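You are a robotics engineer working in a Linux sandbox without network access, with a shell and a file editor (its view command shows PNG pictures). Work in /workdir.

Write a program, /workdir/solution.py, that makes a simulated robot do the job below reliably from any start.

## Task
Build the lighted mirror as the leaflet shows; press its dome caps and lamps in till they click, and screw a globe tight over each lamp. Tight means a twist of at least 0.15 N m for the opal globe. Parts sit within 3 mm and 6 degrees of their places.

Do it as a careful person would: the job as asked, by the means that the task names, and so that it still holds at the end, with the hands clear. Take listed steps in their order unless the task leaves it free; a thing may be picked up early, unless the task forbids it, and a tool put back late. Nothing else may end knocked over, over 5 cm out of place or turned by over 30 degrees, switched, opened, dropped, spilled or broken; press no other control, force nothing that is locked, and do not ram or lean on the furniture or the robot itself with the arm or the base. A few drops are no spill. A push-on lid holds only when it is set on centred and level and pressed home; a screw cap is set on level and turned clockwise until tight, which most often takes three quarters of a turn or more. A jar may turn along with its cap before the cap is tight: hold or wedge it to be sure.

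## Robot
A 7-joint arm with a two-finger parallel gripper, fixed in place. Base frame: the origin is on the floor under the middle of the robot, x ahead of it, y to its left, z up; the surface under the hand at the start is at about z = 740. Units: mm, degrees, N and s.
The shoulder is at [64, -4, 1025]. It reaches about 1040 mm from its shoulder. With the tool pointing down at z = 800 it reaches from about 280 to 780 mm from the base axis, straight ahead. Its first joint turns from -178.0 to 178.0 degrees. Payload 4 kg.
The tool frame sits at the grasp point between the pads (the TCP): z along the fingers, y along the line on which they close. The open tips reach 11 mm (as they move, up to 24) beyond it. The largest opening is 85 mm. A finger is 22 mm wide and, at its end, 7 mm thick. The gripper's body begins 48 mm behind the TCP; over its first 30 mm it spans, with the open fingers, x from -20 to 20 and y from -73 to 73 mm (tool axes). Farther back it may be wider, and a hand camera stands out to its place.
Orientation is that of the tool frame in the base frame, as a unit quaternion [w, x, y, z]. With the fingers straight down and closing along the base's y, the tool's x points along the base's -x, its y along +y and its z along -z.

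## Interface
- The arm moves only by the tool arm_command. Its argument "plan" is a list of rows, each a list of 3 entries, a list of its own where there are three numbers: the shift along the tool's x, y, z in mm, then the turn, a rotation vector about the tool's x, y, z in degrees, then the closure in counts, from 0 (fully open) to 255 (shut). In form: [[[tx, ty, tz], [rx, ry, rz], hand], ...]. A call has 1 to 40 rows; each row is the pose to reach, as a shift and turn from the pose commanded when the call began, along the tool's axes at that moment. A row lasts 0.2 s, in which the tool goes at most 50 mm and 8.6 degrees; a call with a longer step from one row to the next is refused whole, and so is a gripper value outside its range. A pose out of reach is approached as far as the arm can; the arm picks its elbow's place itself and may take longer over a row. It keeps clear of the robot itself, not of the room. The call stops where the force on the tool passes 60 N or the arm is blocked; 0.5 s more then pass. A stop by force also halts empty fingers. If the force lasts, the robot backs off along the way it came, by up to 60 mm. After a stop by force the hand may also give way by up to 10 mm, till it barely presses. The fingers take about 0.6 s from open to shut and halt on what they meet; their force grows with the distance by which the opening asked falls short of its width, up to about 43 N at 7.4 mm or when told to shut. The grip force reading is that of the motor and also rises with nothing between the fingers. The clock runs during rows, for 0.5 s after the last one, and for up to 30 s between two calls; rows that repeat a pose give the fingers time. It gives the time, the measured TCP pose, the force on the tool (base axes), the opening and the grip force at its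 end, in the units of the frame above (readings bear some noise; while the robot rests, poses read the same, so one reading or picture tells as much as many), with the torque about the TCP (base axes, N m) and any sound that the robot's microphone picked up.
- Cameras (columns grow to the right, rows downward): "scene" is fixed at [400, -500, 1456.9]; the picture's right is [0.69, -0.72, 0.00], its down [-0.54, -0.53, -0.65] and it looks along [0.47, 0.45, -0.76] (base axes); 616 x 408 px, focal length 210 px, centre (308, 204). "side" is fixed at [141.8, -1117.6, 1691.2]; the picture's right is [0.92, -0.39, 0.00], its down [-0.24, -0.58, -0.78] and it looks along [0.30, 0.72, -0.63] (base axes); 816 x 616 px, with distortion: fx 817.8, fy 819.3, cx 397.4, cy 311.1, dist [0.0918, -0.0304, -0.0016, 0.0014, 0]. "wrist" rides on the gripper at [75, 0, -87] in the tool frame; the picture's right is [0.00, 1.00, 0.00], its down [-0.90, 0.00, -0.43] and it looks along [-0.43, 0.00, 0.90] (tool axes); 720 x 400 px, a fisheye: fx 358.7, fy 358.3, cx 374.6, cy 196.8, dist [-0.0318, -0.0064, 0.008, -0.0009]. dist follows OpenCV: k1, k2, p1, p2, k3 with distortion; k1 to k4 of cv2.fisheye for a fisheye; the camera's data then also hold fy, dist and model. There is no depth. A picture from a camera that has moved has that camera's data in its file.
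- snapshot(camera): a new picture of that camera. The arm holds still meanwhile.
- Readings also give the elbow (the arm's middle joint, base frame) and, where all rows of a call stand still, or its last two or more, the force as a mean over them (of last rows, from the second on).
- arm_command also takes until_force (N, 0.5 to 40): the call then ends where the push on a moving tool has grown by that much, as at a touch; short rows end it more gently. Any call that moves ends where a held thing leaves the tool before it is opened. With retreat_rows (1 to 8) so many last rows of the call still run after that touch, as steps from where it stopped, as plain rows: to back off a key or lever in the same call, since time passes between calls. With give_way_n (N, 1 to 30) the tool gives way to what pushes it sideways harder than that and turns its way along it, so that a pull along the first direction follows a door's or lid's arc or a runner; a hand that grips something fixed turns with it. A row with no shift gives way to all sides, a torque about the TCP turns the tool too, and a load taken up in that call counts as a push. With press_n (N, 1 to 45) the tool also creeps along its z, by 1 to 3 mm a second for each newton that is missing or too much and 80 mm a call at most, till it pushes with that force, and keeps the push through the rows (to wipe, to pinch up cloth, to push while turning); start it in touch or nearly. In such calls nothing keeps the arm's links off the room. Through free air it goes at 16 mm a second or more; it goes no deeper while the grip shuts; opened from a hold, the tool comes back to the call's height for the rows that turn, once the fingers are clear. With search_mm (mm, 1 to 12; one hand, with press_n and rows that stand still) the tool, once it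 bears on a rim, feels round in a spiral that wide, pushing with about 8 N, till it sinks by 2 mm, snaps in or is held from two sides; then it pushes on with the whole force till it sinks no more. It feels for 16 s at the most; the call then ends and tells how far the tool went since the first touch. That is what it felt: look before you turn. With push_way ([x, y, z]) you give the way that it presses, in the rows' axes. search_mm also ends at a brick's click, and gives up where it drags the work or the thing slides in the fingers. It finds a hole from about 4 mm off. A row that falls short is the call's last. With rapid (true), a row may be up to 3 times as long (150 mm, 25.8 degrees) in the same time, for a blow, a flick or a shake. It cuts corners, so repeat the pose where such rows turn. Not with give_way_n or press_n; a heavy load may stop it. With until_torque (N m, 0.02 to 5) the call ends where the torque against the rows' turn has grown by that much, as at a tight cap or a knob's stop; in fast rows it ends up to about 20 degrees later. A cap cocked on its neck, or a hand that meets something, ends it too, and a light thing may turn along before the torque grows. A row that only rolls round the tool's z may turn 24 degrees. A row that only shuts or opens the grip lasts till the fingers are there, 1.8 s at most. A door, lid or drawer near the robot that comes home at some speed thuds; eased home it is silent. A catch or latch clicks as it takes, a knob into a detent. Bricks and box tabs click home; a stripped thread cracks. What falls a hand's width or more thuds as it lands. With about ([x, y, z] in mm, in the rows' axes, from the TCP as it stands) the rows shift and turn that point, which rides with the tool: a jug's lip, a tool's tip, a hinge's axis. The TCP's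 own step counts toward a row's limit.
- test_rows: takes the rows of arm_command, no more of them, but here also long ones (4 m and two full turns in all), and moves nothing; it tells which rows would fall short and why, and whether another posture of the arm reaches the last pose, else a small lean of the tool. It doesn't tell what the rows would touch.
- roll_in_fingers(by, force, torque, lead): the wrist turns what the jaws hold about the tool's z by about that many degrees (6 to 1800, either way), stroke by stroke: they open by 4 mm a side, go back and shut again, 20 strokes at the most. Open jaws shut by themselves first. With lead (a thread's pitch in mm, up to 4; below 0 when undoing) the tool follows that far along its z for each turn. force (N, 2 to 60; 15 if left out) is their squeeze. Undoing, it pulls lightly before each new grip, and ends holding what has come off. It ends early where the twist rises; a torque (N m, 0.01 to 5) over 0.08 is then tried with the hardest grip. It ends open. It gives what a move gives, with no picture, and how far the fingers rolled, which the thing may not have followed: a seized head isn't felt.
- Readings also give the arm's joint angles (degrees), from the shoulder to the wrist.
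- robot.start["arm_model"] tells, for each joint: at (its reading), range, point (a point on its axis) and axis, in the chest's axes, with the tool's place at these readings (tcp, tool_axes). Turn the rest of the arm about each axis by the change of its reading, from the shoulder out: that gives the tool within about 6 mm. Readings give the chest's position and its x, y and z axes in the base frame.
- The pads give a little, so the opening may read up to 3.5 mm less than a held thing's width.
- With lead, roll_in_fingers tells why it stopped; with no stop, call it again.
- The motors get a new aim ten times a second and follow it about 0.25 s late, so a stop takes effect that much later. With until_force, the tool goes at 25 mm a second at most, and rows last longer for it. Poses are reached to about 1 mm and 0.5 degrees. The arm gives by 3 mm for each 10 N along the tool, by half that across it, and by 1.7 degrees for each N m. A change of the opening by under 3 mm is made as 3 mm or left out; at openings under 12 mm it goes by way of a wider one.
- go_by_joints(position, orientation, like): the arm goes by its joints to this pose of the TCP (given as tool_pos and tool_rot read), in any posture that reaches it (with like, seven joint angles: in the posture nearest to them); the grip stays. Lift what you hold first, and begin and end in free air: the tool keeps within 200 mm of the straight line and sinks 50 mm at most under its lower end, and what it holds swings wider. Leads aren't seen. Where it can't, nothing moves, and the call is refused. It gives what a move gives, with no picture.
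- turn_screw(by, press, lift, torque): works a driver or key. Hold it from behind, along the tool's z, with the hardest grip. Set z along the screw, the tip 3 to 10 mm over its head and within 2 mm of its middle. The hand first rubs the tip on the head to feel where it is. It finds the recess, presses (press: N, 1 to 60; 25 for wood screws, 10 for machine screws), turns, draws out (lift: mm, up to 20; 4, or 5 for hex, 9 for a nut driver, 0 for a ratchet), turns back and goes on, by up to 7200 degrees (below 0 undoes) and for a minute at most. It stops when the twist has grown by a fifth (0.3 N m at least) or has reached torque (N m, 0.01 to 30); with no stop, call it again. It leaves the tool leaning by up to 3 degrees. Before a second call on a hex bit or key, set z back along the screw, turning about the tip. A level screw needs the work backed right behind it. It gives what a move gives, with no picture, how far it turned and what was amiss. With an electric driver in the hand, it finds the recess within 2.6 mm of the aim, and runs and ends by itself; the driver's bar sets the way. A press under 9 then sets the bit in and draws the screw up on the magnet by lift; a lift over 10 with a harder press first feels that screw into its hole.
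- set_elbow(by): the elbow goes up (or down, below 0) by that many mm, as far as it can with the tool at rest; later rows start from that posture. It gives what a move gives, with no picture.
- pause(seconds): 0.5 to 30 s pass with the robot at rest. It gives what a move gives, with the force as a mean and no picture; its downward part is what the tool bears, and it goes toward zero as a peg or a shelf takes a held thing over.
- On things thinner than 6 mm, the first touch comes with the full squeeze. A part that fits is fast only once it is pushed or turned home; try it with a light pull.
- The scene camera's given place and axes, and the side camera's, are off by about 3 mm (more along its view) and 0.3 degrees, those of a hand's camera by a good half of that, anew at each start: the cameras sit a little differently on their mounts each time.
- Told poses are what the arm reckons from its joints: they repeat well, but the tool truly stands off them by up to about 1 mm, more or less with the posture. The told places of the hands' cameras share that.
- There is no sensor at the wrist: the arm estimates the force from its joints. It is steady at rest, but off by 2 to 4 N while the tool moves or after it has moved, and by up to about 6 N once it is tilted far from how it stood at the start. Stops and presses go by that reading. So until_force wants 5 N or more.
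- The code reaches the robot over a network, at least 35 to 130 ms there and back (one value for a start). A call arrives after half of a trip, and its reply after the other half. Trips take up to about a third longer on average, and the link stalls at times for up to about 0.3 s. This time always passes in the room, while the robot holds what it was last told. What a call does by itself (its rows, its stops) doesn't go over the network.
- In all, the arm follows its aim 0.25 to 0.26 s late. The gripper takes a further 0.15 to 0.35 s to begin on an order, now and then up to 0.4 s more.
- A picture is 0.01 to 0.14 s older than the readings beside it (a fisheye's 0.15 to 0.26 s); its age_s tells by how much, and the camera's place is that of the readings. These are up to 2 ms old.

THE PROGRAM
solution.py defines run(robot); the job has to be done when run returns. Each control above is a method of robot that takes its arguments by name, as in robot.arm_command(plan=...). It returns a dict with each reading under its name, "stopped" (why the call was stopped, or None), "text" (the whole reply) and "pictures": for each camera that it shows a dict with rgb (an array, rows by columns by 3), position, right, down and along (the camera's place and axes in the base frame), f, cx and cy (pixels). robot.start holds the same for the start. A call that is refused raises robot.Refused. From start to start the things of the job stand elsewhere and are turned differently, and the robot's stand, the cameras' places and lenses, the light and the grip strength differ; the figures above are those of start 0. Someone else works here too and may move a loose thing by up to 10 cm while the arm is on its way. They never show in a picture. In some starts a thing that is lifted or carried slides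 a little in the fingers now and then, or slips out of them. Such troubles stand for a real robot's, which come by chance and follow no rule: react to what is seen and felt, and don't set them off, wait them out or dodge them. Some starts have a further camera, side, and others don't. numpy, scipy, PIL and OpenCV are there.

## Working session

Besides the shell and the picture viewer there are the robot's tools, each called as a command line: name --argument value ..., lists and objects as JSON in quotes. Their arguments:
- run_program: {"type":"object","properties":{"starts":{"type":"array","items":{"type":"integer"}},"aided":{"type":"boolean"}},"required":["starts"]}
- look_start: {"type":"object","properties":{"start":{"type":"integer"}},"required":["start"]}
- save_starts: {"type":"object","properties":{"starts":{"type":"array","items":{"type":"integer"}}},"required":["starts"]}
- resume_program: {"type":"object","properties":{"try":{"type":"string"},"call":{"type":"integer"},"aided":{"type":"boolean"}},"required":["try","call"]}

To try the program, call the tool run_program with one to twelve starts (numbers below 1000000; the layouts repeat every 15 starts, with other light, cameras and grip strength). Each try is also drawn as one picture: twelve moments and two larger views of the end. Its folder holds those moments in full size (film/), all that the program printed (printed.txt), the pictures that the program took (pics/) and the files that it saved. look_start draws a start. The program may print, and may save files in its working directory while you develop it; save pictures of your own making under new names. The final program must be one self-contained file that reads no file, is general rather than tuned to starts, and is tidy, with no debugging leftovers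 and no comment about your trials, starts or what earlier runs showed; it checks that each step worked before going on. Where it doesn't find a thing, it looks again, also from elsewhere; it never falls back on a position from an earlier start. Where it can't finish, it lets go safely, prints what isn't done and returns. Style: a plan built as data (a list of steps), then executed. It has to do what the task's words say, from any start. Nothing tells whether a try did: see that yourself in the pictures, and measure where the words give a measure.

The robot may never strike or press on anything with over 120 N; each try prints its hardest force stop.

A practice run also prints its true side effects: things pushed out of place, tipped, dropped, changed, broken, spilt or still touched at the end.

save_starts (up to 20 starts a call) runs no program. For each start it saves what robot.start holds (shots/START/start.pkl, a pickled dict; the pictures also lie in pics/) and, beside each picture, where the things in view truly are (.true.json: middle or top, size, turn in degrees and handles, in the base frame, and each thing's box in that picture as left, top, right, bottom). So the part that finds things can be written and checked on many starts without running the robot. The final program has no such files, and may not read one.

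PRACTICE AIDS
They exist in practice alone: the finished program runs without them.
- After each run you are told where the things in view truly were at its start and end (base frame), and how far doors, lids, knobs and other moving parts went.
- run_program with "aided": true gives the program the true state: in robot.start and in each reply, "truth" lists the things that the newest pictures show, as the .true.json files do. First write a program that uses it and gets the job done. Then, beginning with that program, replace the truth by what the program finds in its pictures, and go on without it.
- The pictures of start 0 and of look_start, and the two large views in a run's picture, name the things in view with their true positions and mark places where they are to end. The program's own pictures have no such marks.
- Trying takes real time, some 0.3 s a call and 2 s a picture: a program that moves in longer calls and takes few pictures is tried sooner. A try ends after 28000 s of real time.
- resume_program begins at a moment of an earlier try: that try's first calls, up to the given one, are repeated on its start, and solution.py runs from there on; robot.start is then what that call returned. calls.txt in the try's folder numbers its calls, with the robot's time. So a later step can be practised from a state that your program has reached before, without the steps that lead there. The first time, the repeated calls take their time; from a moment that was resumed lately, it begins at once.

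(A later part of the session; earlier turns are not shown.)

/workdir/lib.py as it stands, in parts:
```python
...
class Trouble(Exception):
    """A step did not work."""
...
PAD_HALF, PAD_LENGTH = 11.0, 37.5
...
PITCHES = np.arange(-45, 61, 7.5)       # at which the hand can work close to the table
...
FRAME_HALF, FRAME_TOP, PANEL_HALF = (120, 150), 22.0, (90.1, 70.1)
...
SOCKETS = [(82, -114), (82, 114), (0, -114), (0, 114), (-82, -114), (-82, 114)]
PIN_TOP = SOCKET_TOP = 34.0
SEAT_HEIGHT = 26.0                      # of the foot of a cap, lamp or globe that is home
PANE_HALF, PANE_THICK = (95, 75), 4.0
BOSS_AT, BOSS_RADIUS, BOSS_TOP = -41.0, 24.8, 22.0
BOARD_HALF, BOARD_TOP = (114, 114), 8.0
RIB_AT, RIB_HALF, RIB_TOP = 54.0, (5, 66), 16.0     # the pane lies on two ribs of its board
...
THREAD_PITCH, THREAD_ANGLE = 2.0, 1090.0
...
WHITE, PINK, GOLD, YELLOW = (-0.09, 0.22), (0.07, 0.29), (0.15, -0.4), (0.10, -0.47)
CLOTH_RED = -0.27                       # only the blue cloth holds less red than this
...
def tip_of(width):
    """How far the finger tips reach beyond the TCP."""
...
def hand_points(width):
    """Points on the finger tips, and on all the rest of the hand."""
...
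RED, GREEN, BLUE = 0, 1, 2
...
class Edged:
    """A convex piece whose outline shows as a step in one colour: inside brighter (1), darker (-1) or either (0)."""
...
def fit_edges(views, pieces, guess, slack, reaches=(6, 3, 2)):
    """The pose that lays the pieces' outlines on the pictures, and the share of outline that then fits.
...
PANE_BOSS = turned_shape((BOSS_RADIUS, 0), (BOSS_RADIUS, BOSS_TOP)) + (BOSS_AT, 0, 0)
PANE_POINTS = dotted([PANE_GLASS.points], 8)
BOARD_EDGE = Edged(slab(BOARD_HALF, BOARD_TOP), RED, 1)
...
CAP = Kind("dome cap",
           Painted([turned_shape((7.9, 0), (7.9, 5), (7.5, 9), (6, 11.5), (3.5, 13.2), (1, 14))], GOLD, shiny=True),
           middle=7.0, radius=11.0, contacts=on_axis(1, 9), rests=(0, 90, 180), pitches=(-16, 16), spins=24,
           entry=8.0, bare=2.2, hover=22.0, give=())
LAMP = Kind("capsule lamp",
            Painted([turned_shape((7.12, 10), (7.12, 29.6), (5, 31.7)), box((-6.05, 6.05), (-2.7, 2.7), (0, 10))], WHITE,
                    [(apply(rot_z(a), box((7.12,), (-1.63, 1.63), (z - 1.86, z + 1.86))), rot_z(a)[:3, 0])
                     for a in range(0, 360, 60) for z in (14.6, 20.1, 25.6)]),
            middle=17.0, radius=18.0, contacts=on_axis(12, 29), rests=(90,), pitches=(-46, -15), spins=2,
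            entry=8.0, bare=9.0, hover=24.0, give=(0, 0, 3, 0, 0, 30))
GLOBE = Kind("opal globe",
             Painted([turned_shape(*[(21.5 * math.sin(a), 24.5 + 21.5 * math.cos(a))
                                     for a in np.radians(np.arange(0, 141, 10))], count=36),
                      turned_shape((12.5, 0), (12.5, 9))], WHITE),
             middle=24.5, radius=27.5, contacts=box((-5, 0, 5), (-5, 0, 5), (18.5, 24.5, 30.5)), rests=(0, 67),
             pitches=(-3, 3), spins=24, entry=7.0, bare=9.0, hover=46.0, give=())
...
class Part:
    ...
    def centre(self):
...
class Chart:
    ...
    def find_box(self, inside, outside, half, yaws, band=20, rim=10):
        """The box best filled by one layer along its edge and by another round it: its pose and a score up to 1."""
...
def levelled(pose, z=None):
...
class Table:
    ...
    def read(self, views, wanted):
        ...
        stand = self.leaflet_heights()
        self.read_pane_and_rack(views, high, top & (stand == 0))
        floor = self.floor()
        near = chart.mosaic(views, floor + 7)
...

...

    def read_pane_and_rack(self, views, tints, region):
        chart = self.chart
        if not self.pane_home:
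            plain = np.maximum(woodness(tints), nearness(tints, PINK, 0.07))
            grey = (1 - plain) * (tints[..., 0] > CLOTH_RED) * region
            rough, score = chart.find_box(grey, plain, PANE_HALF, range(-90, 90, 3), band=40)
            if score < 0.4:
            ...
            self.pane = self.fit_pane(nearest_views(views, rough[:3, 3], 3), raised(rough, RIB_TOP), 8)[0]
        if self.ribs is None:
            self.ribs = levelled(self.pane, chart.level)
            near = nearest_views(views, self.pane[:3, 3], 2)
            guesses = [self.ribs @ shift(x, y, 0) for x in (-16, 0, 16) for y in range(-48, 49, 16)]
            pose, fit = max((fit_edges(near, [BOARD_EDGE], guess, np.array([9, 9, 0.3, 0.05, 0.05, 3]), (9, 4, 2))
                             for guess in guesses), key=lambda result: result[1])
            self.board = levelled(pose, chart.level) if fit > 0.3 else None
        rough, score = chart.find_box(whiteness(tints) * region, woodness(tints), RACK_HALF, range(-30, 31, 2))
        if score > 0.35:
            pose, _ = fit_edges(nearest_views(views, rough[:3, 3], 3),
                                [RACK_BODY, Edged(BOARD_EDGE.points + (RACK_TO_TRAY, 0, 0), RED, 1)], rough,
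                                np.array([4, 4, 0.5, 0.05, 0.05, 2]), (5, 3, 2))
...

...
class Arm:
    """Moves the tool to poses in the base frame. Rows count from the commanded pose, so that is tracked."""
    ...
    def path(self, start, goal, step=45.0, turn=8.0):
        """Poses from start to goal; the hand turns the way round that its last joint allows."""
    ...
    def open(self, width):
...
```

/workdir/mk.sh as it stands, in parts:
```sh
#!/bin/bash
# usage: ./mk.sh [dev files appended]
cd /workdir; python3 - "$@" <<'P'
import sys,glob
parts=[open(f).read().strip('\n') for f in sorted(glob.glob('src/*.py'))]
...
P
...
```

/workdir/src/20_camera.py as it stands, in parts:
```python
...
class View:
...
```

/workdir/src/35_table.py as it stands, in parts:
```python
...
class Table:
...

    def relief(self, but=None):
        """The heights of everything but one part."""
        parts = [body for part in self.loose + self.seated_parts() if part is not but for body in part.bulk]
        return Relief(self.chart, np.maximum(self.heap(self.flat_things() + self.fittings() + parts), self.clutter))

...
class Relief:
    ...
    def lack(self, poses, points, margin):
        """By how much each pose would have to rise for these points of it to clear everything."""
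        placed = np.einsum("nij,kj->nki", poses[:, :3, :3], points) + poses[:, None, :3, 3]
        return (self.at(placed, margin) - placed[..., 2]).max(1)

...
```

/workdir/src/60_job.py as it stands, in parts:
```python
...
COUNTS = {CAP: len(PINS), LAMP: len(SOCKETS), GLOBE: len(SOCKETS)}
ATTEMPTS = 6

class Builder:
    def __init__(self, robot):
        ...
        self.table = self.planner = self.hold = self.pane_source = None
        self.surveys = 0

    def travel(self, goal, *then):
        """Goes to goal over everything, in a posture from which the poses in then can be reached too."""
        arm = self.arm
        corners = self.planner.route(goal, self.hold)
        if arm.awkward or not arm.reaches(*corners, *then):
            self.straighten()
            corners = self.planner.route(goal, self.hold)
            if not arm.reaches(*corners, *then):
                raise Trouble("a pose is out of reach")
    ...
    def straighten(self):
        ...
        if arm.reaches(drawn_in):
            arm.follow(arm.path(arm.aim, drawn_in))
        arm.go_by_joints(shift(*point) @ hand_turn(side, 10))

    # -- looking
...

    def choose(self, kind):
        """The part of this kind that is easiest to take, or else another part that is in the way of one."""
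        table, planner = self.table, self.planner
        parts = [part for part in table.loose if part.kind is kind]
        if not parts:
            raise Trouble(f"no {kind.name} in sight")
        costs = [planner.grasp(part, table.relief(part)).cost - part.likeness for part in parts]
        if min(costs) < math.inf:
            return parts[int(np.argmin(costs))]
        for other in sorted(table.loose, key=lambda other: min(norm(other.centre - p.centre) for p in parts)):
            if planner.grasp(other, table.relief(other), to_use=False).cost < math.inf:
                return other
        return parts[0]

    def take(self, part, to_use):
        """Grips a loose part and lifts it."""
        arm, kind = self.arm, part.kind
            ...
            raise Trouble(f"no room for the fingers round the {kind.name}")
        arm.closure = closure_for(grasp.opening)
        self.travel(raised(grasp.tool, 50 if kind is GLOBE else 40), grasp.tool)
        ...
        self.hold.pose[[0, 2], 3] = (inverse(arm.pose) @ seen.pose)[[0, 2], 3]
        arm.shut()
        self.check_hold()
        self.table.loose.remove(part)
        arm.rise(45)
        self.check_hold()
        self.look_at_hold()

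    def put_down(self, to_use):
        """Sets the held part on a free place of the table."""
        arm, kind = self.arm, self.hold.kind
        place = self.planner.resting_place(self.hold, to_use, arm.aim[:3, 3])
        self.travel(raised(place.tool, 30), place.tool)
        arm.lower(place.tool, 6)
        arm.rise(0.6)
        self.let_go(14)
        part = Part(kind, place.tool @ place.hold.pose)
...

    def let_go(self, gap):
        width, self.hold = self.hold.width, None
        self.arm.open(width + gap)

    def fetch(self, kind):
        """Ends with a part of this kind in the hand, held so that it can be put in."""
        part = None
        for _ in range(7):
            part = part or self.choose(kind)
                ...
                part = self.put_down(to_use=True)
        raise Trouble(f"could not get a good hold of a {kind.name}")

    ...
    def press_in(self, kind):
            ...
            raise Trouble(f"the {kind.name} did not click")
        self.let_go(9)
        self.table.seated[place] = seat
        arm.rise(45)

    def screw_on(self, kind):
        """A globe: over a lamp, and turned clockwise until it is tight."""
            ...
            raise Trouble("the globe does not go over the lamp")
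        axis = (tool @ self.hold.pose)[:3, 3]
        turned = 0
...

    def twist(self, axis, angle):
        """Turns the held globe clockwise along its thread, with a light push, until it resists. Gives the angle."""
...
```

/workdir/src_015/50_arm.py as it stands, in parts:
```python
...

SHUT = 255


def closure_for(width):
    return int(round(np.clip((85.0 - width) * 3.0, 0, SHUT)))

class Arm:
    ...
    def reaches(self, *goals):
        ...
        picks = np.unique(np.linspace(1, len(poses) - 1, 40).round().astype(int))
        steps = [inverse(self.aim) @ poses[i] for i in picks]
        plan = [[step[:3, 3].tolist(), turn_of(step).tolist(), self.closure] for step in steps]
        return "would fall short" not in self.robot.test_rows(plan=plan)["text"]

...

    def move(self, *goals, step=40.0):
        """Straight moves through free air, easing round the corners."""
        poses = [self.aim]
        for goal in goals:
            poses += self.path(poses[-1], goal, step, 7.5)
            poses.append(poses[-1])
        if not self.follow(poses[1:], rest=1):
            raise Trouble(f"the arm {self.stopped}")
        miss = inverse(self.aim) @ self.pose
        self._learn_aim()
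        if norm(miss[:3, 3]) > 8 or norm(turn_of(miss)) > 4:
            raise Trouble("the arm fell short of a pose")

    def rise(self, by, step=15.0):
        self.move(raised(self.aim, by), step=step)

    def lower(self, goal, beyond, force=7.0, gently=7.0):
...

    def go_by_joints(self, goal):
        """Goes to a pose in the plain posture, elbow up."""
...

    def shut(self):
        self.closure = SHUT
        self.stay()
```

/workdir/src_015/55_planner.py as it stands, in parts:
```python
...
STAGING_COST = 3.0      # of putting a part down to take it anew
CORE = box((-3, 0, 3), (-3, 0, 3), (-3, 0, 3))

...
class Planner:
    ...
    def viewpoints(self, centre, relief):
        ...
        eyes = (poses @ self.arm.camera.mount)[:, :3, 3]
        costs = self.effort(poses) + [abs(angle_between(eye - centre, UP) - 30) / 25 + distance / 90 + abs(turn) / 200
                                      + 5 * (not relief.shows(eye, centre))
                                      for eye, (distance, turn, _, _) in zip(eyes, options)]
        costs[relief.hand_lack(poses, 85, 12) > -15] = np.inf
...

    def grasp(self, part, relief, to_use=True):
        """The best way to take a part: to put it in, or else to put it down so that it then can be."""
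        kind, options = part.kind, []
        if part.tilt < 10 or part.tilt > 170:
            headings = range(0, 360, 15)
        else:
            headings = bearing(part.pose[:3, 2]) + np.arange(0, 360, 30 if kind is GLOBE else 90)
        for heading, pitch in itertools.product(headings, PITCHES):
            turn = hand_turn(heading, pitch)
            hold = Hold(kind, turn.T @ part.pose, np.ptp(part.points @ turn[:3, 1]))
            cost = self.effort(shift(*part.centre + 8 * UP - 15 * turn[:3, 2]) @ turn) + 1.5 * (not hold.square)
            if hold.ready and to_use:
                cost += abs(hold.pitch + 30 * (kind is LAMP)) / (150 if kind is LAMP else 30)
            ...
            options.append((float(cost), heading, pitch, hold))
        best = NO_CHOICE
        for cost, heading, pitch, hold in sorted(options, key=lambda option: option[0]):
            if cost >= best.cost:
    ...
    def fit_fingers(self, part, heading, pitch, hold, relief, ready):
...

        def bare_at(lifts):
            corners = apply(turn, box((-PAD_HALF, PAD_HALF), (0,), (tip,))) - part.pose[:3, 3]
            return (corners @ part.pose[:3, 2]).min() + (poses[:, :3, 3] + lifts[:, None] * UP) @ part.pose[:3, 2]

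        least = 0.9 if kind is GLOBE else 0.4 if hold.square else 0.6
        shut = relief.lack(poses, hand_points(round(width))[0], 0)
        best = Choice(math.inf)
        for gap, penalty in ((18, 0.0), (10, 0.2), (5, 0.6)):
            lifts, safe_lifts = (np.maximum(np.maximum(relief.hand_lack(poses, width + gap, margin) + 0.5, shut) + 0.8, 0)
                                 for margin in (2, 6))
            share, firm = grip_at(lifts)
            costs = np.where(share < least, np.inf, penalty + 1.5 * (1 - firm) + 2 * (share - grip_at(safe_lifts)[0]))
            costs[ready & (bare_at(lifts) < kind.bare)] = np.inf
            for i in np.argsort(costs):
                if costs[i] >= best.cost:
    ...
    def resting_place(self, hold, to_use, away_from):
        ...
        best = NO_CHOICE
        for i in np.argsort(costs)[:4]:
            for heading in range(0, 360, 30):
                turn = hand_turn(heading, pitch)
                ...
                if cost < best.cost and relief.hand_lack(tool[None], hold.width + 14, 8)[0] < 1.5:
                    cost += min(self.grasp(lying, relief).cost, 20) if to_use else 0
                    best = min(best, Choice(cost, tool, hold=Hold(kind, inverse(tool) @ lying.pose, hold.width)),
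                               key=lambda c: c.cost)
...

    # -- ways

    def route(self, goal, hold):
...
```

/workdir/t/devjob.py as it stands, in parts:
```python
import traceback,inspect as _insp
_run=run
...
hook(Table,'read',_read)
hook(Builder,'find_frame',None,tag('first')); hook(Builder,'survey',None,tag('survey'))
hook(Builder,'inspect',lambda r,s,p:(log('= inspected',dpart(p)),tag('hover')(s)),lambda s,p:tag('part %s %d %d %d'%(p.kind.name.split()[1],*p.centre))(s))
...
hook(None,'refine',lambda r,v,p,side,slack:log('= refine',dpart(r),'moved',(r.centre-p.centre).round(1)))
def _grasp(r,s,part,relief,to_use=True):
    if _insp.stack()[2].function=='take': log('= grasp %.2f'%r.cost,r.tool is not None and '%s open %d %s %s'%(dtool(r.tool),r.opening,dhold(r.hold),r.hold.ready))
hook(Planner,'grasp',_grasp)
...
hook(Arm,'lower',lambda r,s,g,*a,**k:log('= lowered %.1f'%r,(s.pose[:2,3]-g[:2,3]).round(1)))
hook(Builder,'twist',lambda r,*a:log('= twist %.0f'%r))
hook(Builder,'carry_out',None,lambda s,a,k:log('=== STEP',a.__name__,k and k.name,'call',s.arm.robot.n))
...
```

```bash
cd /workdir
python3 - <<'E'
import sys; sys.path.insert(0,'t')
from ed import *
f='src/55_planner.py'
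sub(f,'''    def grasp(self, part, relief, to_use=True):
        """The best way to take a part: to put it in, or else to put it down so that it then can be."""
        kind, options = part.kind, []
        if part.tilt < 10 or part.tilt > 170:
            headings = range(0, 360, 15)
        else:
            headings = bearing(part.pose[:3, 2]) + np.arange(0, 360, 30 if kind is GLOBE else 90)
        for heading, pitch in itertools.product(headings, PITCHES):
''','''    def grasp(self, part, relief, to_use=True, limit=math.inf):
        """The best way to take a part: to put it in, or else to put it down so that it then can be."""
        kind, options = part.kind, []
        if part.tilt < 10 or part.tilt > 170:
            turns = range(0, 360, 15)
        elif kind is GLOBE:
            turns = range(0, 360, 30)
        else:
            turns = [0, 180] + [side + skew for side in (90, -90) for skew in (0, -10, 10, -20, 20)]
        for turn_by, pitch in itertools.product(turns, PITCHES):
            heading = bearing(part.pose[:3, 2]) + turn_by
''')
sub(f,"""@ turn) + 1.5 * (not hold.square)
""","""@ turn)
            if not hold.square:
                cost += 1.5 + abs(wrap(turn_by - 90, 180)) / 10 * (kind is not GLOBE)
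""")
sub(f,"""        best = NO_CHOICE
        for cost, heading, pitch, hold in sorted(""","""        best = Choice(limit)
        for cost, heading, pitch, hold in sorted(""")
sub(f,"""        def bare_at(lifts):
            corners = apply(turn, box((-PAD_HALF, PAD_HALF), (0,), (tip,))) - part.pose[:3, 3]
            return (corners @ part.pose[:3, 2]).min() + (poses[:, :3, 3] + lifts[:, None] * UP) @ part.pose[:3, 2]

        least = 0.9 if kind is GLOBE else 0.4 if hold.square else 0.6
        shut = relief.lack(poses, hand_points(round(width))[0], 0)
        best = Choice(math.inf)
        for gap, penalty in ((18, 0.0), (10, 0.2), (5, 0.6)):
            lifts, safe_lifts = (np.maximum(np.maximum(relief.hand_lack(poses, width + gap, margin) + 0.5, shut) + 0.8, 0)
                                 for margin in (2, 6))
            share, firm = grip_at(lifts)
            costs = np.where(share < least, np.inf, penalty + 1.5 * (1 - firm) + 2 * (share - grip_at(safe_lifts)[0]))
            costs[ready & (bare_at(lifts) < kind.bare)] = np.inf
""","""        axis, corners = part.pose[:3, 2], apply(turn, box((-PAD_HALF, PAD_HALF), (0,), (tip,)))
        bare = (corners @ axis).min() + (poses[:, :3, 3] - part.pose[:3, 3]) @ axis
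        lowest = np.maximum(relief.lack(poses, hand_points(round(width))[0], 0) + 0.8, 0)
        if ready and part.tilt < 10:
            lowest = np.maximum(lowest, kind.bare + 0.1 - bare)
        least = 0.9 if kind is GLOBE else 0.4 if hold.square else 0.6
        best = Choice(math.inf)
        for gap, penalty in ((18, 0.0), (10, 0.2), (5, 0.6)):
            if penalty >= best.cost or grip_at(lowest)[0].max() < least:
                break
            lifts, safe_lifts = (np.maximum(relief.hand_lack(poses, width + gap, margin) + 1.3, lowest)
                                 for margin in (2, 6))
            share, firm = grip_at(lifts)
            costs = np.where(share < least, np.inf, penalty + 1.5 * (1 - firm) + 2 * (share - grip_at(safe_lifts)[0]))
            costs[ready & (bare + lifts * axis[2] < kind.bare)] = np.inf
""")
sub(f,"""        for i in np.argsort(costs)[:4]:
            for heading""","""        for count, i in enumerate(np.argsort(costs)[:60]):
            if count >= 4 and best.cost < costs[i] + 12:
                break
            for heading""")
sub(f,"""                    cost += min(self.grasp(lying, relief).cost, 20) if to_use else 0
""","""                    cost += self.grasp(lying, relief, limit=min(best.cost - cost, 12)).cost if to_use else 0
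""")
f='src/20_camera.py'
f='src/35_table.py'
sub(f,"""np.einsum("nij,kj->nki", poses[:, :3, :3], points) + poses""","""points @ poses[:, :3, :3].transpose(0, 2, 1) + poses""")
E
./mk.sh; cat > t/g1.py <<'E'
from t.m3 import *
import types,os
def fake_arm(d):
    st=pickle.load(open('shots/0/start.pkl','rb')); a=Arm(types.SimpleNamespace(start=st)); a.camera=camera_of(d); return a
def describe(g,T):
    if g.tool is None: return 'NONE'
    p=math.degrees(math.asin(g.tool[2,0])); h=wrap(bearing(g.tool[:3,1])+90-bearing(T.frame[:3,0]))
    return 'c %.2f head %d pitch %d open %.0f sq %d alpha %d rdy %d in-tool %s'%(g.cost,h,p,g.opening,g.hold.square,g.hold.pitch,g.hold.ready,apply(g.hold.pose,(0,0,g.hold.kind.middle)).round(1))
def table(d):
    f=d+'/table.pk'; K={k.name:k for k in(CAP,LAMP,GLOBE)}
    if not os.path.exists(f):
        T,vs,t=read(d); L=[(p.kind.name,p.pose,p.likeness) for p in T.loose]; T.loose=[]; pickle.dump((T,L),open(f,'wb'))
    T,L=pickle.load(open(f,'rb')); T.loose=[Part(K[n],p,l) for n,p,l in L]; T.pane_home=True; T.move_frame(T.frame)
    for p in T.loose: p.pose=T.grounded(p)
    return T
if __name__=='__main__':
  for d in sys.argv[2:]:
    print(d); d='runs/'+d; T=table(d); a=fake_arm(d); P=Planner(a,T); I=inverse(T.frame)
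    for p in list(T.loose):
        if p.kind.name.split()[1][0] not in sys.argv[1]: continue
        T.seated={(LAMP,at):flat_pose(*at,SEAT_HEIGHT,90) for at in SOCKETS} if p.kind is GLOBE else {}
        t=time.time(); r=T.relief(p); g=P.grasp(p,r); t1=time.time()-t; s=''
        if g.tool is not None and not g.hold.ready:
            a.aim=g.tool; t=time.time(); s=P.resting_place(g.hold,True,p.centre); s='| rest %.2f %s %.1fs'%(s.cost,apply(I,s.tool[:3,3]).round(),time.time()-t)
        print(p.kind.name[-5:],apply(I,p.centre).round(),'t%d'%p.tilt,describe(g,T),'%.1fs'%t1,s,flush=True)
E
timeout 400 python3 -m t.g1 cl 015_start2 015_start3 015_start12 | cut -c1-170
```

```text
015_start2
 lamp [ 28. 455.   7.] t89 c 3.92 head 148 pitch -14 open 32 sq 1 alpha -104 rdy 0 in-tool [ 3.7  0.  19.3] 0.3s | rest 3.56 [-235.  396.   27.] 2.0s
 lamp [ 71. 333.  16.] t94 c 3.20 head 57 pitch 7 open 32 sq 1 alpha 102 rdy 0 in-tool [-4.1  0.  17.7] 0.1s | rest 3.59 [-237.  397.   26.] 1.7s
 lamp [-127.  308.    7.] t89 c 5.56 head 16 pitch 29 open 50 sq 0 alpha 30 rdy 0 in-tool [-1.9  1.2 21.6] 0.5s | rest 3.55 [-211.  399.   27.] 1.4s
 lamp [-159.  266.    7.] t88 c 3.09 head 19 pitch 0 open 32 sq 1 alpha 88 rdy 0 in-tool [-3.5  0.  17.6] 0.1s | rest 3.50 [-240.  399.   25.] 1.8s
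 lamp [-172.  216.    8.] t96 c 3.17 head 33 pitch 7 open 32 sq 1 alpha -89 rdy 0 in-tool [ 2.8 -0.  18.3] 0.1s | rest 3.51 [-239.  398.   25.] 1.6s
 lamp [-72. 169.  11.] t102 NONE 0.2s 
e cap [   2. -476.    7.] t0 c 2.41 head 90 pitch -7 open 21 sq 1 alpha -7 rdy 1 in-tool [-7.9  0.  21.9] 0.4s 
e cap [  21. -389.   15.] t0 c 0.92 head 0 pitch 0 open 34 sq 1 alpha 0 rdy 1 in-tool [ 1.5  0.  19.4] 0.5s 
e cap [-179. -252.    7.] t0 c 0.63 head 45 pitch 0 open 34 sq 1 alpha 0 rdy 1 in-tool [ 1.5  0.  19.4] 0.7s 
e cap [-189. -192.    7.] t0 c 0.63 head -119 pitch 0 open 34 sq 1 alpha 0 rdy 1 in-tool [ 1.5 -0.  19.4] 0.6s 
015_start3
 lamp [-109.  381.    7.] t90 c 4.57 head 11 pitch 0 open 50 sq 0 alpha 179 rdy 0 in-tool [ 3.   1.2 16.8] 0.3s | rest 3.54 [-312. -204.   24.] 1.6s
 lamp [-145.  385.    7.] t90 c 4.41 head 60 pitch 7 open 19 sq 1 alpha 98 rdy 0 in-tool [ 6.1  0.  20.3] 0.2s | rest 3.53 [-303. -204.   26.] 1.7s
 lamp [-75. 336.  15.] t86 c 5.21 head -1 pitch 0 open 42 sq 0 alpha 0 rdy 0 in-tool [ 7.5 -1.2 16.5] 0.1s | rest 3.44 [-325. -210.   24.] 1.6s
 lamp [-67. 450.   9.] t97 c 3.13 head 113 pitch -7 open 32 sq 1 alpha 89 rdy 0 in-tool [-2.9  0.  18.1] 0.1s | rest 3.61 [-314. -209.   25.] 1.7s
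 lamp [108. 332.  16.] t95 c 4.59 head 1 pitch 0 open 32 sq 1 alpha 95 rdy 0 in-tool [-2.   0.  22.8] 0.1s | rest 3.56 [-311. -207.   30.] 1.6s
 lamp [-126.  273.    7.] t91 c 3.09 head 35 pitch 0 open 32 sq 1 alpha 91 rdy 0 in-tool [-3.5 -0.  17.5] 0.1s | rest 3.49 [-314. -209.   25.] 1.6s
e cap [-227. -392.    7.] t0 c 0.98 head -64 pitch 7 open 34 sq 1 alpha 7 rdy 1 in-tool [-6.9  0.  19.9] 0.6s 
e cap [-135. -445.    7.] t0 c 1.74 head -49 pitch 14 open 34 sq 1 alpha 14 rdy 1 in-tool [-6.6 -0.  20.4] 0.1s 
e cap [-230. -126.    7.] t0 c 0.76 head 55 pitch 0 open 34 sq 1 alpha 0 rdy 1 in-tool [ 1.5  0.  19.4] 0.7s 
e cap [  69. -380.   15.] t0 c 3.79 head -19 pitch 44 open 34 sq 1 alpha 45 rdy 0 in-tool [-6.6  0.  19.8] 0.2s | rest 3.10 [-324. -213.   26.] 7.2s
015_start12
 lamp [-147.   76.    7.] t88 c 5.16 head 125 pitch -7 open 24 sq 1 alpha -96 rdy 0 in-tool [-7.5 -0.  21. ] 0.3s | rest 3.75 [-189. -390.   27.] 1.6s
 lamp [ 88. 388.  15.] t91 c 4.99 head 26 pitch 22 open 50 sq 0 alpha -157 rdy 0 in-tool [-4.4 -1.2 18.9] 0.1s | rest 4.65 [-207. -401.   26.] 1.3s
 lamp [-145.  367.    7.] t90 c 3.29 head 46 pitch 0 open 24 sq 1 alpha 90 rdy 0 in-tool [-3.5  0.  17.9] 0.1s | rest 3.95 [-201. -397.   25.] 1.4s
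 lamp [137. 282.   8.] t86 c 5.18 head 66 pitch 22 open 19 sq 1 alpha -63 rdy 0 in-tool [-8.2  0.  18.7] 0.2s | rest 3.96 [-204. -400.   27.] 1.4s
 lamp [-104.  253.   15.] t88 c 7.60 head 173 pitch -44 open 51 sq 0 alpha 39 rdy 0 in-tool [ 3.2 -0.9 21.7] 0.4s | rest 4.44 [-213. -392.   25.] 1.2s
 lamp [-154.  259.    7.] t89 c 3.10 head 93 pitch 44 open 19 sq 1 alpha -44 rdy 1 in-tool [-0.  -0.  26.7] 0.1s 
e cap [-180. -255.    7.] t0 c 0.63 head -120 pitch 0 open 34 sq 1 alpha 0 rdy 1 in-tool [ 1.5  0.  19.4] 0.7s 
e cap [  74. -427.    7.] t0 c 1.39 head -75 pitch 7 open 34 sq 1 alpha 7 rdy 1 in-tool [-6.9  0.  19.9] 0.5s 
e cap [  44. -466.    7.] t0 c 1.52 head -75 pitch 7 open 34 sq 1 alpha 7 rdy 1 in-tool [ 2.   0.  21.1] 0.4s 
e cap [ -97. -495.    7.] t0 c 0.70 head 0 pitch 0 open 34 sq 1 alpha 0 rdy 1 in-tool [ 7.5  0.  19.4] 0.3s 
```

```bash
cd /workdir && python3 - <<'E'
import sys; sys.path.insert(0,'t')
from ed import *
f='src/50_arm.py'
sub(f,'''        steps = [inverse(self.aim) @ poses[i] for i in picks]
        plan = [[step[:3, 3].tolist(), turn_of(step).tolist(), self.closure] for step in steps]
''','''        plan, turn = [], np.zeros(3)
        for step in (inverse(self.aim) @ poses[i] for i in picks):
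            short = turn_of(step)
            turn = min(short, short * (1 - 360 / max(norm(short), 1)), key=lambda option: norm(option - turn))
            plan.append([step[:3, 3].tolist(), turn.tolist(), self.closure])
''')
between(f,'''    def move(self, *goals''','''    def rise(''','''    def move(self, *goals, step=40.0):
        """Straight moves through free air, easing round the corners."""
        for corners in (goals, goals[-1:]):
            poses = [self.aim]
            for corner in corners:
                poses += self.path(poses[-1], corner, step, 7.5)
                poses.append(poses[-1])
            if not self.follow(poses[1:], rest=1):
                raise Trouble(f"the arm {self.stopped}")
            miss = inverse(self.aim) @ self.pose
            self._learn_aim()
            if norm(miss[:3, 3]) < 8 and norm(turn_of(miss)) < 4:
                return
        raise Trouble("the arm fell short of a pose")

''')
sub(f,'''    def go_by_joints(self, goal):''','''    def lift_elbow(self):
        """Takes the elbow back up where it has drifted to a side."""
        if abs(self.joints[2]) > 30:
            self.state = self.robot.set_elbow(by=300)

    def unscrew(self, angle):
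        """Turns what the fingers stand round anticlockwise until it comes off its thread."""
        self.state = self.robot.roll_in_fingers(by=-angle, lead=-THREAD_PITCH, force=30)
        self.aim, self.aim_samples = self.pose, 0

    def go_by_joints(self, goal):''')
sub(f,'''    def shut(self):
        self.closure = SHUT
        self.stay()
''','''    def grip(self, width):
        """Grips a thing of this width with full force, and yet stops short of anything much thinner."""
        self.open(width - 11)
''')
sub(f,'''SHUT = 255


def closure_for(width):
    return int(round(np.clip((85.0 - width) * 3.0, 0, SHUT)))''','''def closure_for(width):
    return int(round(np.clip((85.0 - width) * 3.0, 0, 255)))''')
sub(f,'''        self.open(width - 11)
''','''        self.open(width - 11 if width > 20 else 0)
''')

f='src/35_table.py'
sub(f,'''    def relief(self, but=None):
        """The heights of everything but one part."""
        parts = [body for part in self.loose + self.seated_parts() if part is not but for body in part.bulk]''',
'''    def relief(self, *but):
        """The heights of everything but these parts."""
        parts = [body for part in self.loose + self.seated_parts() if part not in but for body in part.bulk]''')

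f='src/55_planner.py'
sub(f,'''        costs = self.effort(poses)
        costs += 0.25 * np.array([places.index(at) for at, _ in options]) - min(costs.min(), 1) * (kind is GLOBE)
''','''        costs = self.effort(poses) + [0.25 * places.index(at) for at, _ in options]
        if kind is GLOBE:       # the wrist is to start wound back, so that its first stroke is long
            costs += [abs(wrap(bearing(pose[:3, 0]) - bearing(self.arm.wrist_of(pose)) - 110)) / 15 for pose in poses]
            costs -= min(costs.min(), 2)
''')
sub(f,'''    # -- ways
''','''    def raking(self, part):
        """Where the shut finger tips can bear on a part's top, and where they drag it so that it can be gripped."""
        relief, top = self.table.relief(part), part.points[:, 2].max()
        turns = [hand_turn(heading, pitch) for heading in range(0, 360, 30) for pitch in (0, 15, 30)]
        tips = box((-PAD_HALF + 3, PAD_HALF - 3), (0,), (tip_of(0),))
        touches = [apply(turn, tips[:1] if turn[2, 0] else tips).mean(0) for turn in turns]
        poses = np.array([shift(*part.centre[:2], top) @ shift(*-touch) @ turn for touch, turn in zip(touches, turns)])
        costs = self.effort(poses) + poses[:, 2, 0] + np.where(relief.hand_lack(poses, 0, 1) > 0.5, np.inf, 0)
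        best = NO_CHOICE
        for angle in range(0, 360, 30):
            way = apply(rot_z(angle), (RAKE_LENGTH, 0, 0))
            moved = Part(part.kind, shift(*way) @ part.pose)
            fall = moved.points[:, 2].min() - relief.at(moved.points).max()
            if fall < -2 or not self.table.chart.at(self.table.inland, moved.centre):
                continue
            total = costs + np.where(relief.hand_lack(shift(*way) @ poses, 0, 3) > 0.5, np.inf, 0)
            moved.pose = raised(moved.pose, -fall)
            cost = total.min() + (relief.at(moved.points, 14).mean() - moved.points[:, 2].min()) / 3
            if cost < best.cost:
                cost += self.grasp(moved, relief, to_use=False, limit=10).cost
                best = min(best, Choice(cost, poses[total.argmin()], place=way), key=lambda c: c.cost)
        if best is NO_CHOICE:
            raise Trouble(f"no room for the fingers round the {part.kind.name}")
        return best

    # -- ways
''')
sub(f,'''CORE = box(''','''RAKE_LENGTH = 25.0
CORE = box(''')

f='src/60_job.py'
sub(f,"ATTEMPTS = 6","ATTEMPTS = 8\nWRIST_SWING = 140.0     # how far the last joint turns either way in a stroke")
sub(f,"        self.surveys = 0\n","        self.surveys = 0\n        self.wound = 0.0    # how far the globe in the hand is screwed on\n")
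sub(f,'''        arm = self.arm
        corners = self.planner.route(goal, self.hold)
        if arm.awkward''','''        arm = self.arm
        arm.lift_elbow()
        corners = self.planner.route(goal, self.hold)
        if arm.awkward''')
sub(f,'''            arm.follow(arm.path(arm.aim, drawn_in))
''','''            arm.follow(arm.path(arm.aim, drawn_in))
        arm.lift_elbow()
''')
between(f,'''    def choose(self, kind):''','''        arm.closure = closure_for(grasp.opening)''','''    def choose(self, kind):
        """The part of this kind that is surest and easiest to take."""
        parts = [part for part in self.table.loose if part.kind is kind]
        if not parts:
            raise Trouble(f"no {kind.name} in sight")
        return min(parts, key=lambda part: self.planner.grasp(part, self.table.relief(part), limit=9).cost
                   + 20 * max(0.7 - part.likeness, 0))

    def take(self, part, to_use):
        """Grips a loose part and lifts it; returns False where the fingers have no room for that."""
        arm, kind = self.arm, part.kind
        self.inspect(part)
        grasp = self.planner.grasp(part, self.table.relief(part), to_use)
        if grasp.tool is None:
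            return False
''')
sub(f,'''        arm.shut()
        self.check_hold()
        self.table.loose.remove(part)
        arm.rise(45)
        self.check_hold()
        self.look_at_hold()
''','''        self.grip()
        self.table.loose.remove(part)
        arm.rise(45)
        self.check_hold()
        self.look_at_hold()
        return True

    def make_room(self, part):
        """Takes a neighbour out of the way, or else drags the part itself into the open."""
        arm, table, planner = self.arm, self.table, self.planner
        if planner.grasp(part, table.relief(*table.loose)).tool is not None:
            for other in sorted(table.loose, key=lambda other: norm(other.centre - part.centre))[1:4]:
                if self.take(other, to_use=False):
                    self.put_down(to_use=False)
                    return
        rake = planner.raking(part)
        arm.closure = closure_for(0)
        self.travel(raised(rake.tool, 30), rake.tool)
        arm.lower(rake.tool, 3, force=5)
        arm.follow(arm.path(arm.aim, shift(*rake.place - 0.5 * UP) @ arm.aim, 3.0), until_force=20)
        arm.rise(40)
        part.pose = shift(*0.7 * rake.place) @ part.pose
''')
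sub(f,'''    def let_go(self, gap):
        width, self.hold = self.hold.width, None
''','''    def grip(self):
        self.arm.grip(self.hold.width)
        self.check_hold()

    def let_go(self, gap):
        width, self.hold, self.wound = self.hold.width, None, 0.0
''')
between(f,'''        part = None
        for _ in range(7):''','''        raise Trouble(f"could not get''','''        part = self.choose(kind)
        for _ in range(7):
            if not self.take(part, to_use=True):
                self.make_room(part)
            elif self.hold.ready and self.planner.seating(self.hold, self.table.relief()).tool is not None:
                return
            else:
                part = self.put_down(to_use=True)
''')
between(f,'''        axis = (tool @ self.hold.pose)[:3, 3]''','''        self.let_go(9)
        self.table.seated[place] = seat
        arm.rise(45)

    def twist''','''        self.check_hold()
        axis, stalls = (tool @ self.hold.pose)[:3, 3], 0
        while stalls < 2 or self.wound < THREAD_ANGLE - 60:
            if stalls > 5:
                raise Trouble("the globe jams")
            if self.wound > THREAD_ANGLE + 900:
                raise Trouble("the globe does not get tight")
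            if arm.joints[6] < 40 - WRIST_SWING:
                self.wind_back(axis)
            angle = self.twist(axis, arm.joints[6] + WRIST_SWING)
            self.wound += max(angle, 0)
            stalls = (stalls * (angle < 25) + 1) * bool(arm.stopped)
        self.check_hold()
''')
sub(f,'''    def twist(self, axis, angle):''','''    def wind_back(self, axis):
        """Takes a new grip on the globe, with the wrist turned back for another stroke."""
        arm = self.arm
        arm.open(self.hold.width + 9)
        centred = shift(*axis[:2] - arm.aim[:2, 3], 1) @ arm.aim
        self.hold.pose[:2, 3] = 0
        arm.follow(arm.path(arm.aim, centred, 3.0), rest=0)
        arm.roll(arm.joints[6] - WRIST_SWING)
        arm.lift_elbow()
        self.grip()

    def twist(self, axis, angle):''')
sub(f,'''        arm.shut()
        self.check_hold()
        table.pane = None''','''        self.grip()
        table.pane = None''')
sub(f,'''        arm = self.arm
        if self.hold is None or abs(arm.width - self.hold.width) > 5:''','''        arm = self.arm
        if self.wound:
            angle, self.wound = min(self.wound, THREAD_ANGLE) + 360, 0.0
            arm.unscrew(angle)
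            arm.grip(self.hold.width)
        if self.hold is None or abs(arm.width - self.hold.width) > 5:''')
E
./mk.sh; grep -n "shut\b\|SHUT" src/*.py; cat > t/p4.py <<'E'
# which way round is the pane?
from t.m3 import *
for d in sorted(glob.glob('runs/015_start*')):
    vs=views(d,'survey')[:9]; F=spot_frame(views(d,'first')[:1],np.array([60,0,1025])); T=Table(F); ch=T.chart
    wood,high=woodness(ch.mosaic(vs,0)),ch.mosaic(vs,20); top=T.find_top(wood); T.read_frame(vs,high)
    plain=np.maximum(woodness(high),nearness(high,PINK,0.07)); tr=[t for t in vs[0].truth+vs[3].truth+vs[2].truth if 'pane' in t['name']][0]
    g=flat_pose(*tr['centre'][:2],756,wrap(tr['yaw']-bearing(F[:3,0]),180)+bearing(F[:3,0])); g=min((g,g@rot_z(90),g@rot_z(-90)),key=lambda p:abs(wrap(bearing(p[:3,0])-bearing(F[:3,0]))))
    near=nearest_views(vs,g[:3,3],3); p,fit=T.fit_pane(near,g,8)
    B=Edged(turned_shape((BOSS_RADIUS,BOSS_TOP),count=48)+(BOSS_AT,0,0),GREEN,0,straight=False)
    print(d,round(fit,2),[round(fit_edges(near,[B],q,np.array([.3,.3,.3,.05,.05,.05]),(2,))[1],2) for q in(p,p@rot_z(180))],flush=True)
E
timeout 300 python3 -m t.p4
```

```text
src/55_planner.py:225:        """Where the shut finger tips can bear on a part's top, and where they drag it so that it can be gripped."""
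runs/015_start0 0.8 [np.float64(0.26), np.float64(0.06)]
runs/015_start1 0.73 [np.float64(0.4), np.float64(0.06)]
runs/015_start12 0.85 [np.float64(0.25), np.float64(0.05)]
runs/015_start14 0.83 [np.float64(0.3), np.float64(0.09)]
runs/015_start2 0.67 [np.float64(0.25), np.float64(0.09)]
runs/015_start3 0.83 [np.float64(0.32), np.float64(0.21)]
runs/015_start4 0.81 [np.float64(0.41), np.float64(0.02)]
runs/015_start5 0.85 [np.float64(0.49), np.float64(0.02)]
runs/015_start6 0.78 [np.float64(0.31), np.float64(0.07)]
runs/015_start7 0.79 [np.float64(0.26), np.float64(0.07)]
runs/015_start9 0.69 [np.float64(0.38), np.float64(0.12)]
```

```bash
cd /workdir && python3 - <<'E'
import sys; sys.path.insert(0,'t')
from ed import *
f='src/30_things.py'
sub(f,"PANE_POINTS = ","BOSS_RIM = Edged(turned_shape((BOSS_RADIUS, BOSS_TOP), count=48) + (BOSS_AT, 0, 0), GREEN, 0, straight=False)\nPANE_POINTS = ")
f='src/35_table.py'
between(f,'''    def read_pane_and_rack(''','''        if self.ribs is None:''','''    def read_pane(self, views, tints, region):
        """Finds the pane, on its board or on whatever else it may lie, and which way round its boss is."""
        chart = self.chart
        plain = np.maximum(woodness(tints), nearness(tints, PINK, 0.07))
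        grey = (1 - plain) * (tints[..., 0] > CLOTH_RED) * region
        rough, score = chart.find_box(grey, plain, PANE_HALF, range(-90, 90, 3), band=40)
        if score < 0.3:
            raise Trouble("the pane is not in sight")
        near = nearest_views(views, rough[:3, 3], 3)
        fits = [self.fit_pane(near, raised(rough, z), 8) for z in (RIB_TOP, 0, BOARD_TOP, FRAME_TOP, PIN_TOP)]
        pane = max(fits, key=lambda result: result[1] + 0.1 * (result is fits[0]))[0]
        as_is, turned = (fit_edges(near, [BOSS_RIM], pose, np.repeat([0.3, 0.05], 3), (2,))[1]
                         for pose in (pane, pane @ rot_z(180)))
        self.pane = pane @ rot_z(180 * (turned > as_is + 0.1))
''')
sub(f,'''            near = nearest_views(views, self.pane[:3, 3], 2)
''','')
sub(f,'''            self.board = levelled(pose, chart.level) if fit > 0.3 else None
        rough,''','''            self.board = levelled(pose, chart.level) if fit > 0.3 else None

    def read_rack(self, views, tints, region):
        chart = self.chart
        rough,''')
sub(f,'''            pose, fit = max((fit_edges(near, [BOARD_EDGE], guess,''','''            pose, fit = max((fit_edges(near[:2], [BOARD_EDGE], guess,''')
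sub(f,'''        self.read_pane_and_rack(views, high, top & (stand == 0))
''','''        if not self.pane_home:
            self.read_pane(views, high, top & (stand == 0))
        self.read_rack(views, high, top & (stand == 0))
''')
f='t/devjob.py'
sub(f,"def _grasp(r,s,part,relief,to_use=True):","def _grasp(r,s,part,relief,to_use=True,limit=0):")
sub(f,"    if _insp.stack()[2].function=='take':","    if sys._getframe(2).f_code.co_name=='take':")
sub(f,"import traceback,","import sys,traceback,")
sub(f,"hook(Builder,'twist',","hook(Planner,'raking',lambda r,*a:log('= rake %.2f'%r.cost,dtool(r.tool),r.place))\nhook(Builder,'twist',")
sub(f,"tag('survey'))","tag('survey')); hook(Builder,'lay_pane',None,tag('pane'))")
E
sed -i 's/vs=views(d,.survey.)\[:9\]; t=time/vs=views(d,"survey")[:9 if "015_" in d else 12]; t=time/' t/m3.py
./mk.sh; timeout 200 python3 - <<'E'
from t.m3 import *
for d in ('015_start5','015_start9'):
    T,vs,t=read('runs/'+d); I=inverse(T.frame); print(t,[(n,(I@getattr(T,n))[:3,3].round(1),turn_of(I@getattr(T,n)).round(1)) for n in('pane','board','rack')],[(p.kind.name[-4:],round(p.likeness,2)) for p in T.loose])
E
./mk.sh t/dev.py t/devjob.py; python3 -m pyflakes lib.py 2>/dev/null | head; sed -n '/def screw_on/,/def lay_pane/p' src/60_job.py
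```

```text
22.706847429275513 [('pane', array([ -28.9, -261.2,   16. ]), array([ 0. , -0. , -1.2])), ('board', array([ -30.2, -286.5,    0. ]), array([ 0. ,  0. , -1.2])), ('rack', array([-94.1, 299. ,   0. ]), array([ 0. ,  0. , -1.3]))] [('lobe', 1.0), ('lobe', 1.0), ('lobe', 1.0), ('lobe', 1.0), ('lobe', 1.0), ('lobe', 0.98), ('lamp', 0.88), ('lamp', 0.87), ('lamp', 0.86), ('lamp', 0.85), ('lamp', 0.84), ('lamp', 0.73), (' cap', 0.99), (' cap', 0.99), (' cap', 0.97), (' cap', 0.93)]
20.86299967765808 [('pane', array([   9.4, -295.7,   16. ]), array([ 0. , -0. ,  0.7])), ('board', array([   9.6, -320.8,    0. ]), array([0. , 0. , 0.7])), ('rack', array([-83. , 294.3,   0. ]), array([0. , 0. , 0.1]))] [('lobe', 1.0), ('lobe', 1.0), ('lobe', 1.0), ('lobe', 0.98), ('lobe', 0.91), ('lobe', 0.85), ('lamp', 0.85), ('lamp', 0.84), ('lamp', 0.83), ('lamp', 0.82), ('lamp', 0.75), ('lamp', 0.72), (' cap', 1.0), (' cap', 0.88), (' cap', 0.79), (' cap', 0.75)]
    def screw_on(self, kind):
        """A globe: over a lamp, and turned clockwise until it is tight."""
        arm = self.arm
        self.fetch(kind)
        place, seat, tool = self.present()
        if arm.lower(raised(tool, kind.entry), 6) > 4:
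            raise Trouble("the globe does not go over the lamp")
        self.check_hold()
        axis, stalls = (tool @ self.hold.pose)[:3, 3], 0
        while stalls < 2 or self.wound < THREAD_ANGLE - 60:
            if stalls > 5:
                raise Trouble("the globe jams")
            if self.wound > THREAD_ANGLE + 900:
                raise Trouble("the globe does not get tight")
            if arm.joints[6] < 40 - WRIST_SWING:
                self.wind_back(axis)
            angle = self.twist(axis, arm.joints[6] + WRIST_SWING)
            self.wound += max(angle, 0)
            stalls = (stalls * (angle < 25) + 1) * bool(arm.stopped)
        self.check_hold()
        self.let_go(9)
        self.table.seated[place] = seat
        arm.rise(45)

    def wind_back(self, axis):
        """Takes a new grip on the globe, with the wrist turned back for another stroke."""
        arm = self.arm
        arm.open(self.hold.width + 9)
        centred = shift(*axis[:2] - arm.aim[:2, 3], 1) @ arm.aim
        self.hold.pose[:2, 3] = 0
        arm.follow(arm.path(arm.aim, centred, 3.0), rest=0)
        arm.roll(arm.joints[6] - WRIST_SWING)
        arm.lift_elbow()
        self.grip()

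    def twist(self, axis, angle):
        """Turns the held globe clockwise along its thread, with a light push, until it resists. Gives the angle."""
        arm, start, before = self.arm, self.arm.aim, self.arm.joints[6]
        poses = [raised(turned_at(start, rot_z(-a), axis), -1 - THREAD_PITCH * a / 360)
                 for a in np.linspace(0, angle, math.ceil(angle / 8.2) + 1)[1:]]
        if not arm.follow(poses, rest=1, until_torque=0.3) and "torque" not in arm.stopped:
            raise Trouble(f"the arm {arm.stopped}")
        rolled = before - arm.joints[6]
        return rolled + wrap(bearing(start[:3, 0]) - bearing(arm.pose[:3, 0]) - rolled)

    def lay_pane(self, _):
```

```bash
cd /workdir && for s in 0 5 7 9 4 6; do echo "start $s"; awk '/=== STEP screw/{printf "\n"} /until_torque/{st=($0~/torque (against|grew|on|about)|stopped/)?"S":""; match($0,/Tz [-0-9.]*/); tz=substr($0,RSTART+3,RLENGTH-3)} /^= twist/{printf "%s%s(%s) ",$3,st,tz}' runs/015_start$s/log.txt; echo; done; grep -h until_torque runs/015_start0/log.txt | grep -i stop | head -2 | cut -c1-400
```

```text
start 0

140(0.25) 251(0.1) 264(0.18) 265(0.14) 164S(-0.12) 7S(-0.09) 
25(0.17) 258(0.1) 260(0.08) 262(0.23) 262(0.3) 15S(-0.11) 4S(-0.11) 
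121(0.06) 254(0.15) 256(0.19) 257(0.07) 257(0.21) 45S(-0.12) 6S(-0.08) 
189(0.1) 255(0.11) 256(0.11) 258(0.17) 114S(-0.12) 8S(-0.04) 
46(0.1) 250(0.08) 255(0.2) 256(0.22) 258(0.07) 61S(-0.08) 6S(-0.08) 
122(0.18) 251(0.2) 254(0.14) 256(0.09) 198S(-0.18) 7S(-0.16) 
start 5

258(-0.01) 248(-0.11) 265(-0.01) 265(-0.04) 46S(-0.48) 3S(-0.16) 
234(0.01) 260(-0.01) 262(-0.15) 263(-0.03) 58S(-0.35) 3S(-0.45) 
55(-0.12) 251(-0.11) 255(0.05) 256(-0.1) 257(0.05) 62S(-0.33) 6S(-0.25) 
188(-0.14) 254(-0.06) 256(-0.01) 257(-0.12) 208S(-0.29) 3S(-0.32) 
48(-0.19) 245(0.0) 256(0.08) 257(0.04) 258(0.0) 74S(-0.34) 4S(-0.29) 
222(0.15) 200(0.01) 231(-0.04) 256(-0.11) 172S(-0.17) 2S(-0.19) 
start 7

241S(0.19) 40(-0.05) 232(-0.1) 251(-0.02) 259(0.04) 59S(-0.13) 6S(-0.26) 
196(0.02) 254(0.09) 258(-0.01) 260(-0.04) 120S(-0.11) 9S(-0.24) 
48(0.09) 253(0.04) 258(-0.01) 258(-0.05) 260S(0.2) 8S(-0.29) 
179(0.06) 261(0.07) 263(-0.17) 264(0.09) 107S(-0.13) 11S(-0.13) 
120(-0.03) 234(-0.11) 247(0.03) 251(0.14) 223S(-0.1) 9S(-0.03) 
171(0.12) 253(0.05) 255(-0.02) 258(0.09) 198S(-0.29) 2S(-0.06) 
start 9

155(0.05) 227(0.0) 254(0.15) 256(0.02) 261(0.0) 84S(-0.04) 10S(-0.1) 
216(0.11) 267(0.01) 268(0.06) 268(0.15) 56S(-0.13) 10S(-0.04) 
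197(0.04) 246(-0.03) 253(0.08) 254(0.15) 111S(-0.02) 20S(-0.12) 
172(0.1) 260(0.08) 262(0.03) 263(-0.01) 111S(-0.11) 13S(-0.02) 
179(0.02) 263(0.0) 265(0.03) 266(0.04) 74S(0.03) 33S(-0.21) 3S(-0.15) 8S(-0.16) 
188(0.01) 218(0.1) 226(-0.01) 252(0.12) 75S(0.0) 40(0.09) 63S(0.06) 19S(-0.16) 
start 4

48(-0.2) 232(-0.16) 259(-0.11) 259(-0.22) 262(-0.23) 68S(-0.06) 1S(-0.39) 
30(0.09) 251(-0.18) 261(-0.11) 261(-0.03) 262(-0.1) 17S(-0.34) 4S(-0.39) 
176S(0.11) 40(-0.08) 252(0.01) 255(-0.22) 257(-0.2) 90S(-0.3) 16S(-0.16) 
112(-0.15) 253(-0.11) 118S(-0.15) 40(-0.11) 269(-0.12) 258(-0.13) 119S(-0.15) 27S(-0.45) 5S(-0.21) 5S(-0.42) 
81(-0.24) 249(0.02) 254(-0.16) 255(-0.2) 244S(-0.35) 5S(-0.31) 

start 6

39(0.25) 101S(0.03) 40(0.02) 74S(0.07) 40(0.12) 274(0.25) 31S(-0.02) 40(0.09) 30S(0.05) 40(0.08) 22S(0.14) 39(0.07) 47S(0.19) 40(0.22) 84S(-0.01) 40(0.16) 48S(0.02) 40S(0.25) 277(0.23) 19S(0.01) 40(0.12) 13S(-0.03) 39(0.01) 7S(-0.07) 25S(0.02) 
209(0.02) 48S(0.02) 40(-0.07) 274(0.18) 260(0.09) 251S(-0.19) 5S(-0.2) 
45(0.17) 251(0.18) 82S(0.09) 40(0.01) 272(-0.09) 258(0.13) 163S(0.05) 29S(-0.29) 4S(-0.22) 6S(-0.08) 
72(0.24) 216(0.02) 237(0.08) 147S(0.18) 40(0.09) 131S(0.07) 40(0.11) 205S(0.04) 6S(-0.16) 
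40(0.16) 161S(0.08) 40(-0.04) 261(0.03) 114S(0.22) 40(0.07) 113S(0.09) 40(0.13) 264S(0.08) 40(0.08) 54S(-0.22) 6S(-0.26) 
164(0.2) 41S(0.19) 41(-0.17) 277(-0.18) 264(0.04) 265(0.01) 29S(-0.23) 4S(-0.1) 
#599 arm_ 22 {'until_torque': 0.3} t 1134.8 r2021 [695.6, -220.0, 800.3] F [0.4, 4.2, 2.0] Tz -0.12 w 42.4 j [-31, 67, -37, 46, 35, 74, -32] stopped in row 22: the torque grew by the amount asked; the commanded pose is now the measured one
#600 arm_ 6 {'until_torque': 0.3} t 1135.9 r2024 [697.2, -221.1, 800.0] F [3.7, 0.3, 2.1] Tz -0.09 w 42.4 j [-30, 67, -35, 46, 34, 74, -38] stopped in row 3: the torque grew by the amount asked; the commanded pose is now the measured one
```

```bash
cd /workdir && sed -i 's/while stalls < 2 or self.wound < THREAD_ANGLE - 60:/while stalls < 3 or self.wound < THREAD_ANGLE - 60:/' src/60_job.py && ./mk.sh t/dev.py t/devjob.py && rm -rf src_016 && cp -r src src_016; df -h /workdir | tail -1; du -sh runs
```

```text
/dev/vda        252G  3.8G   78G   5% /
2.3G	runs
```

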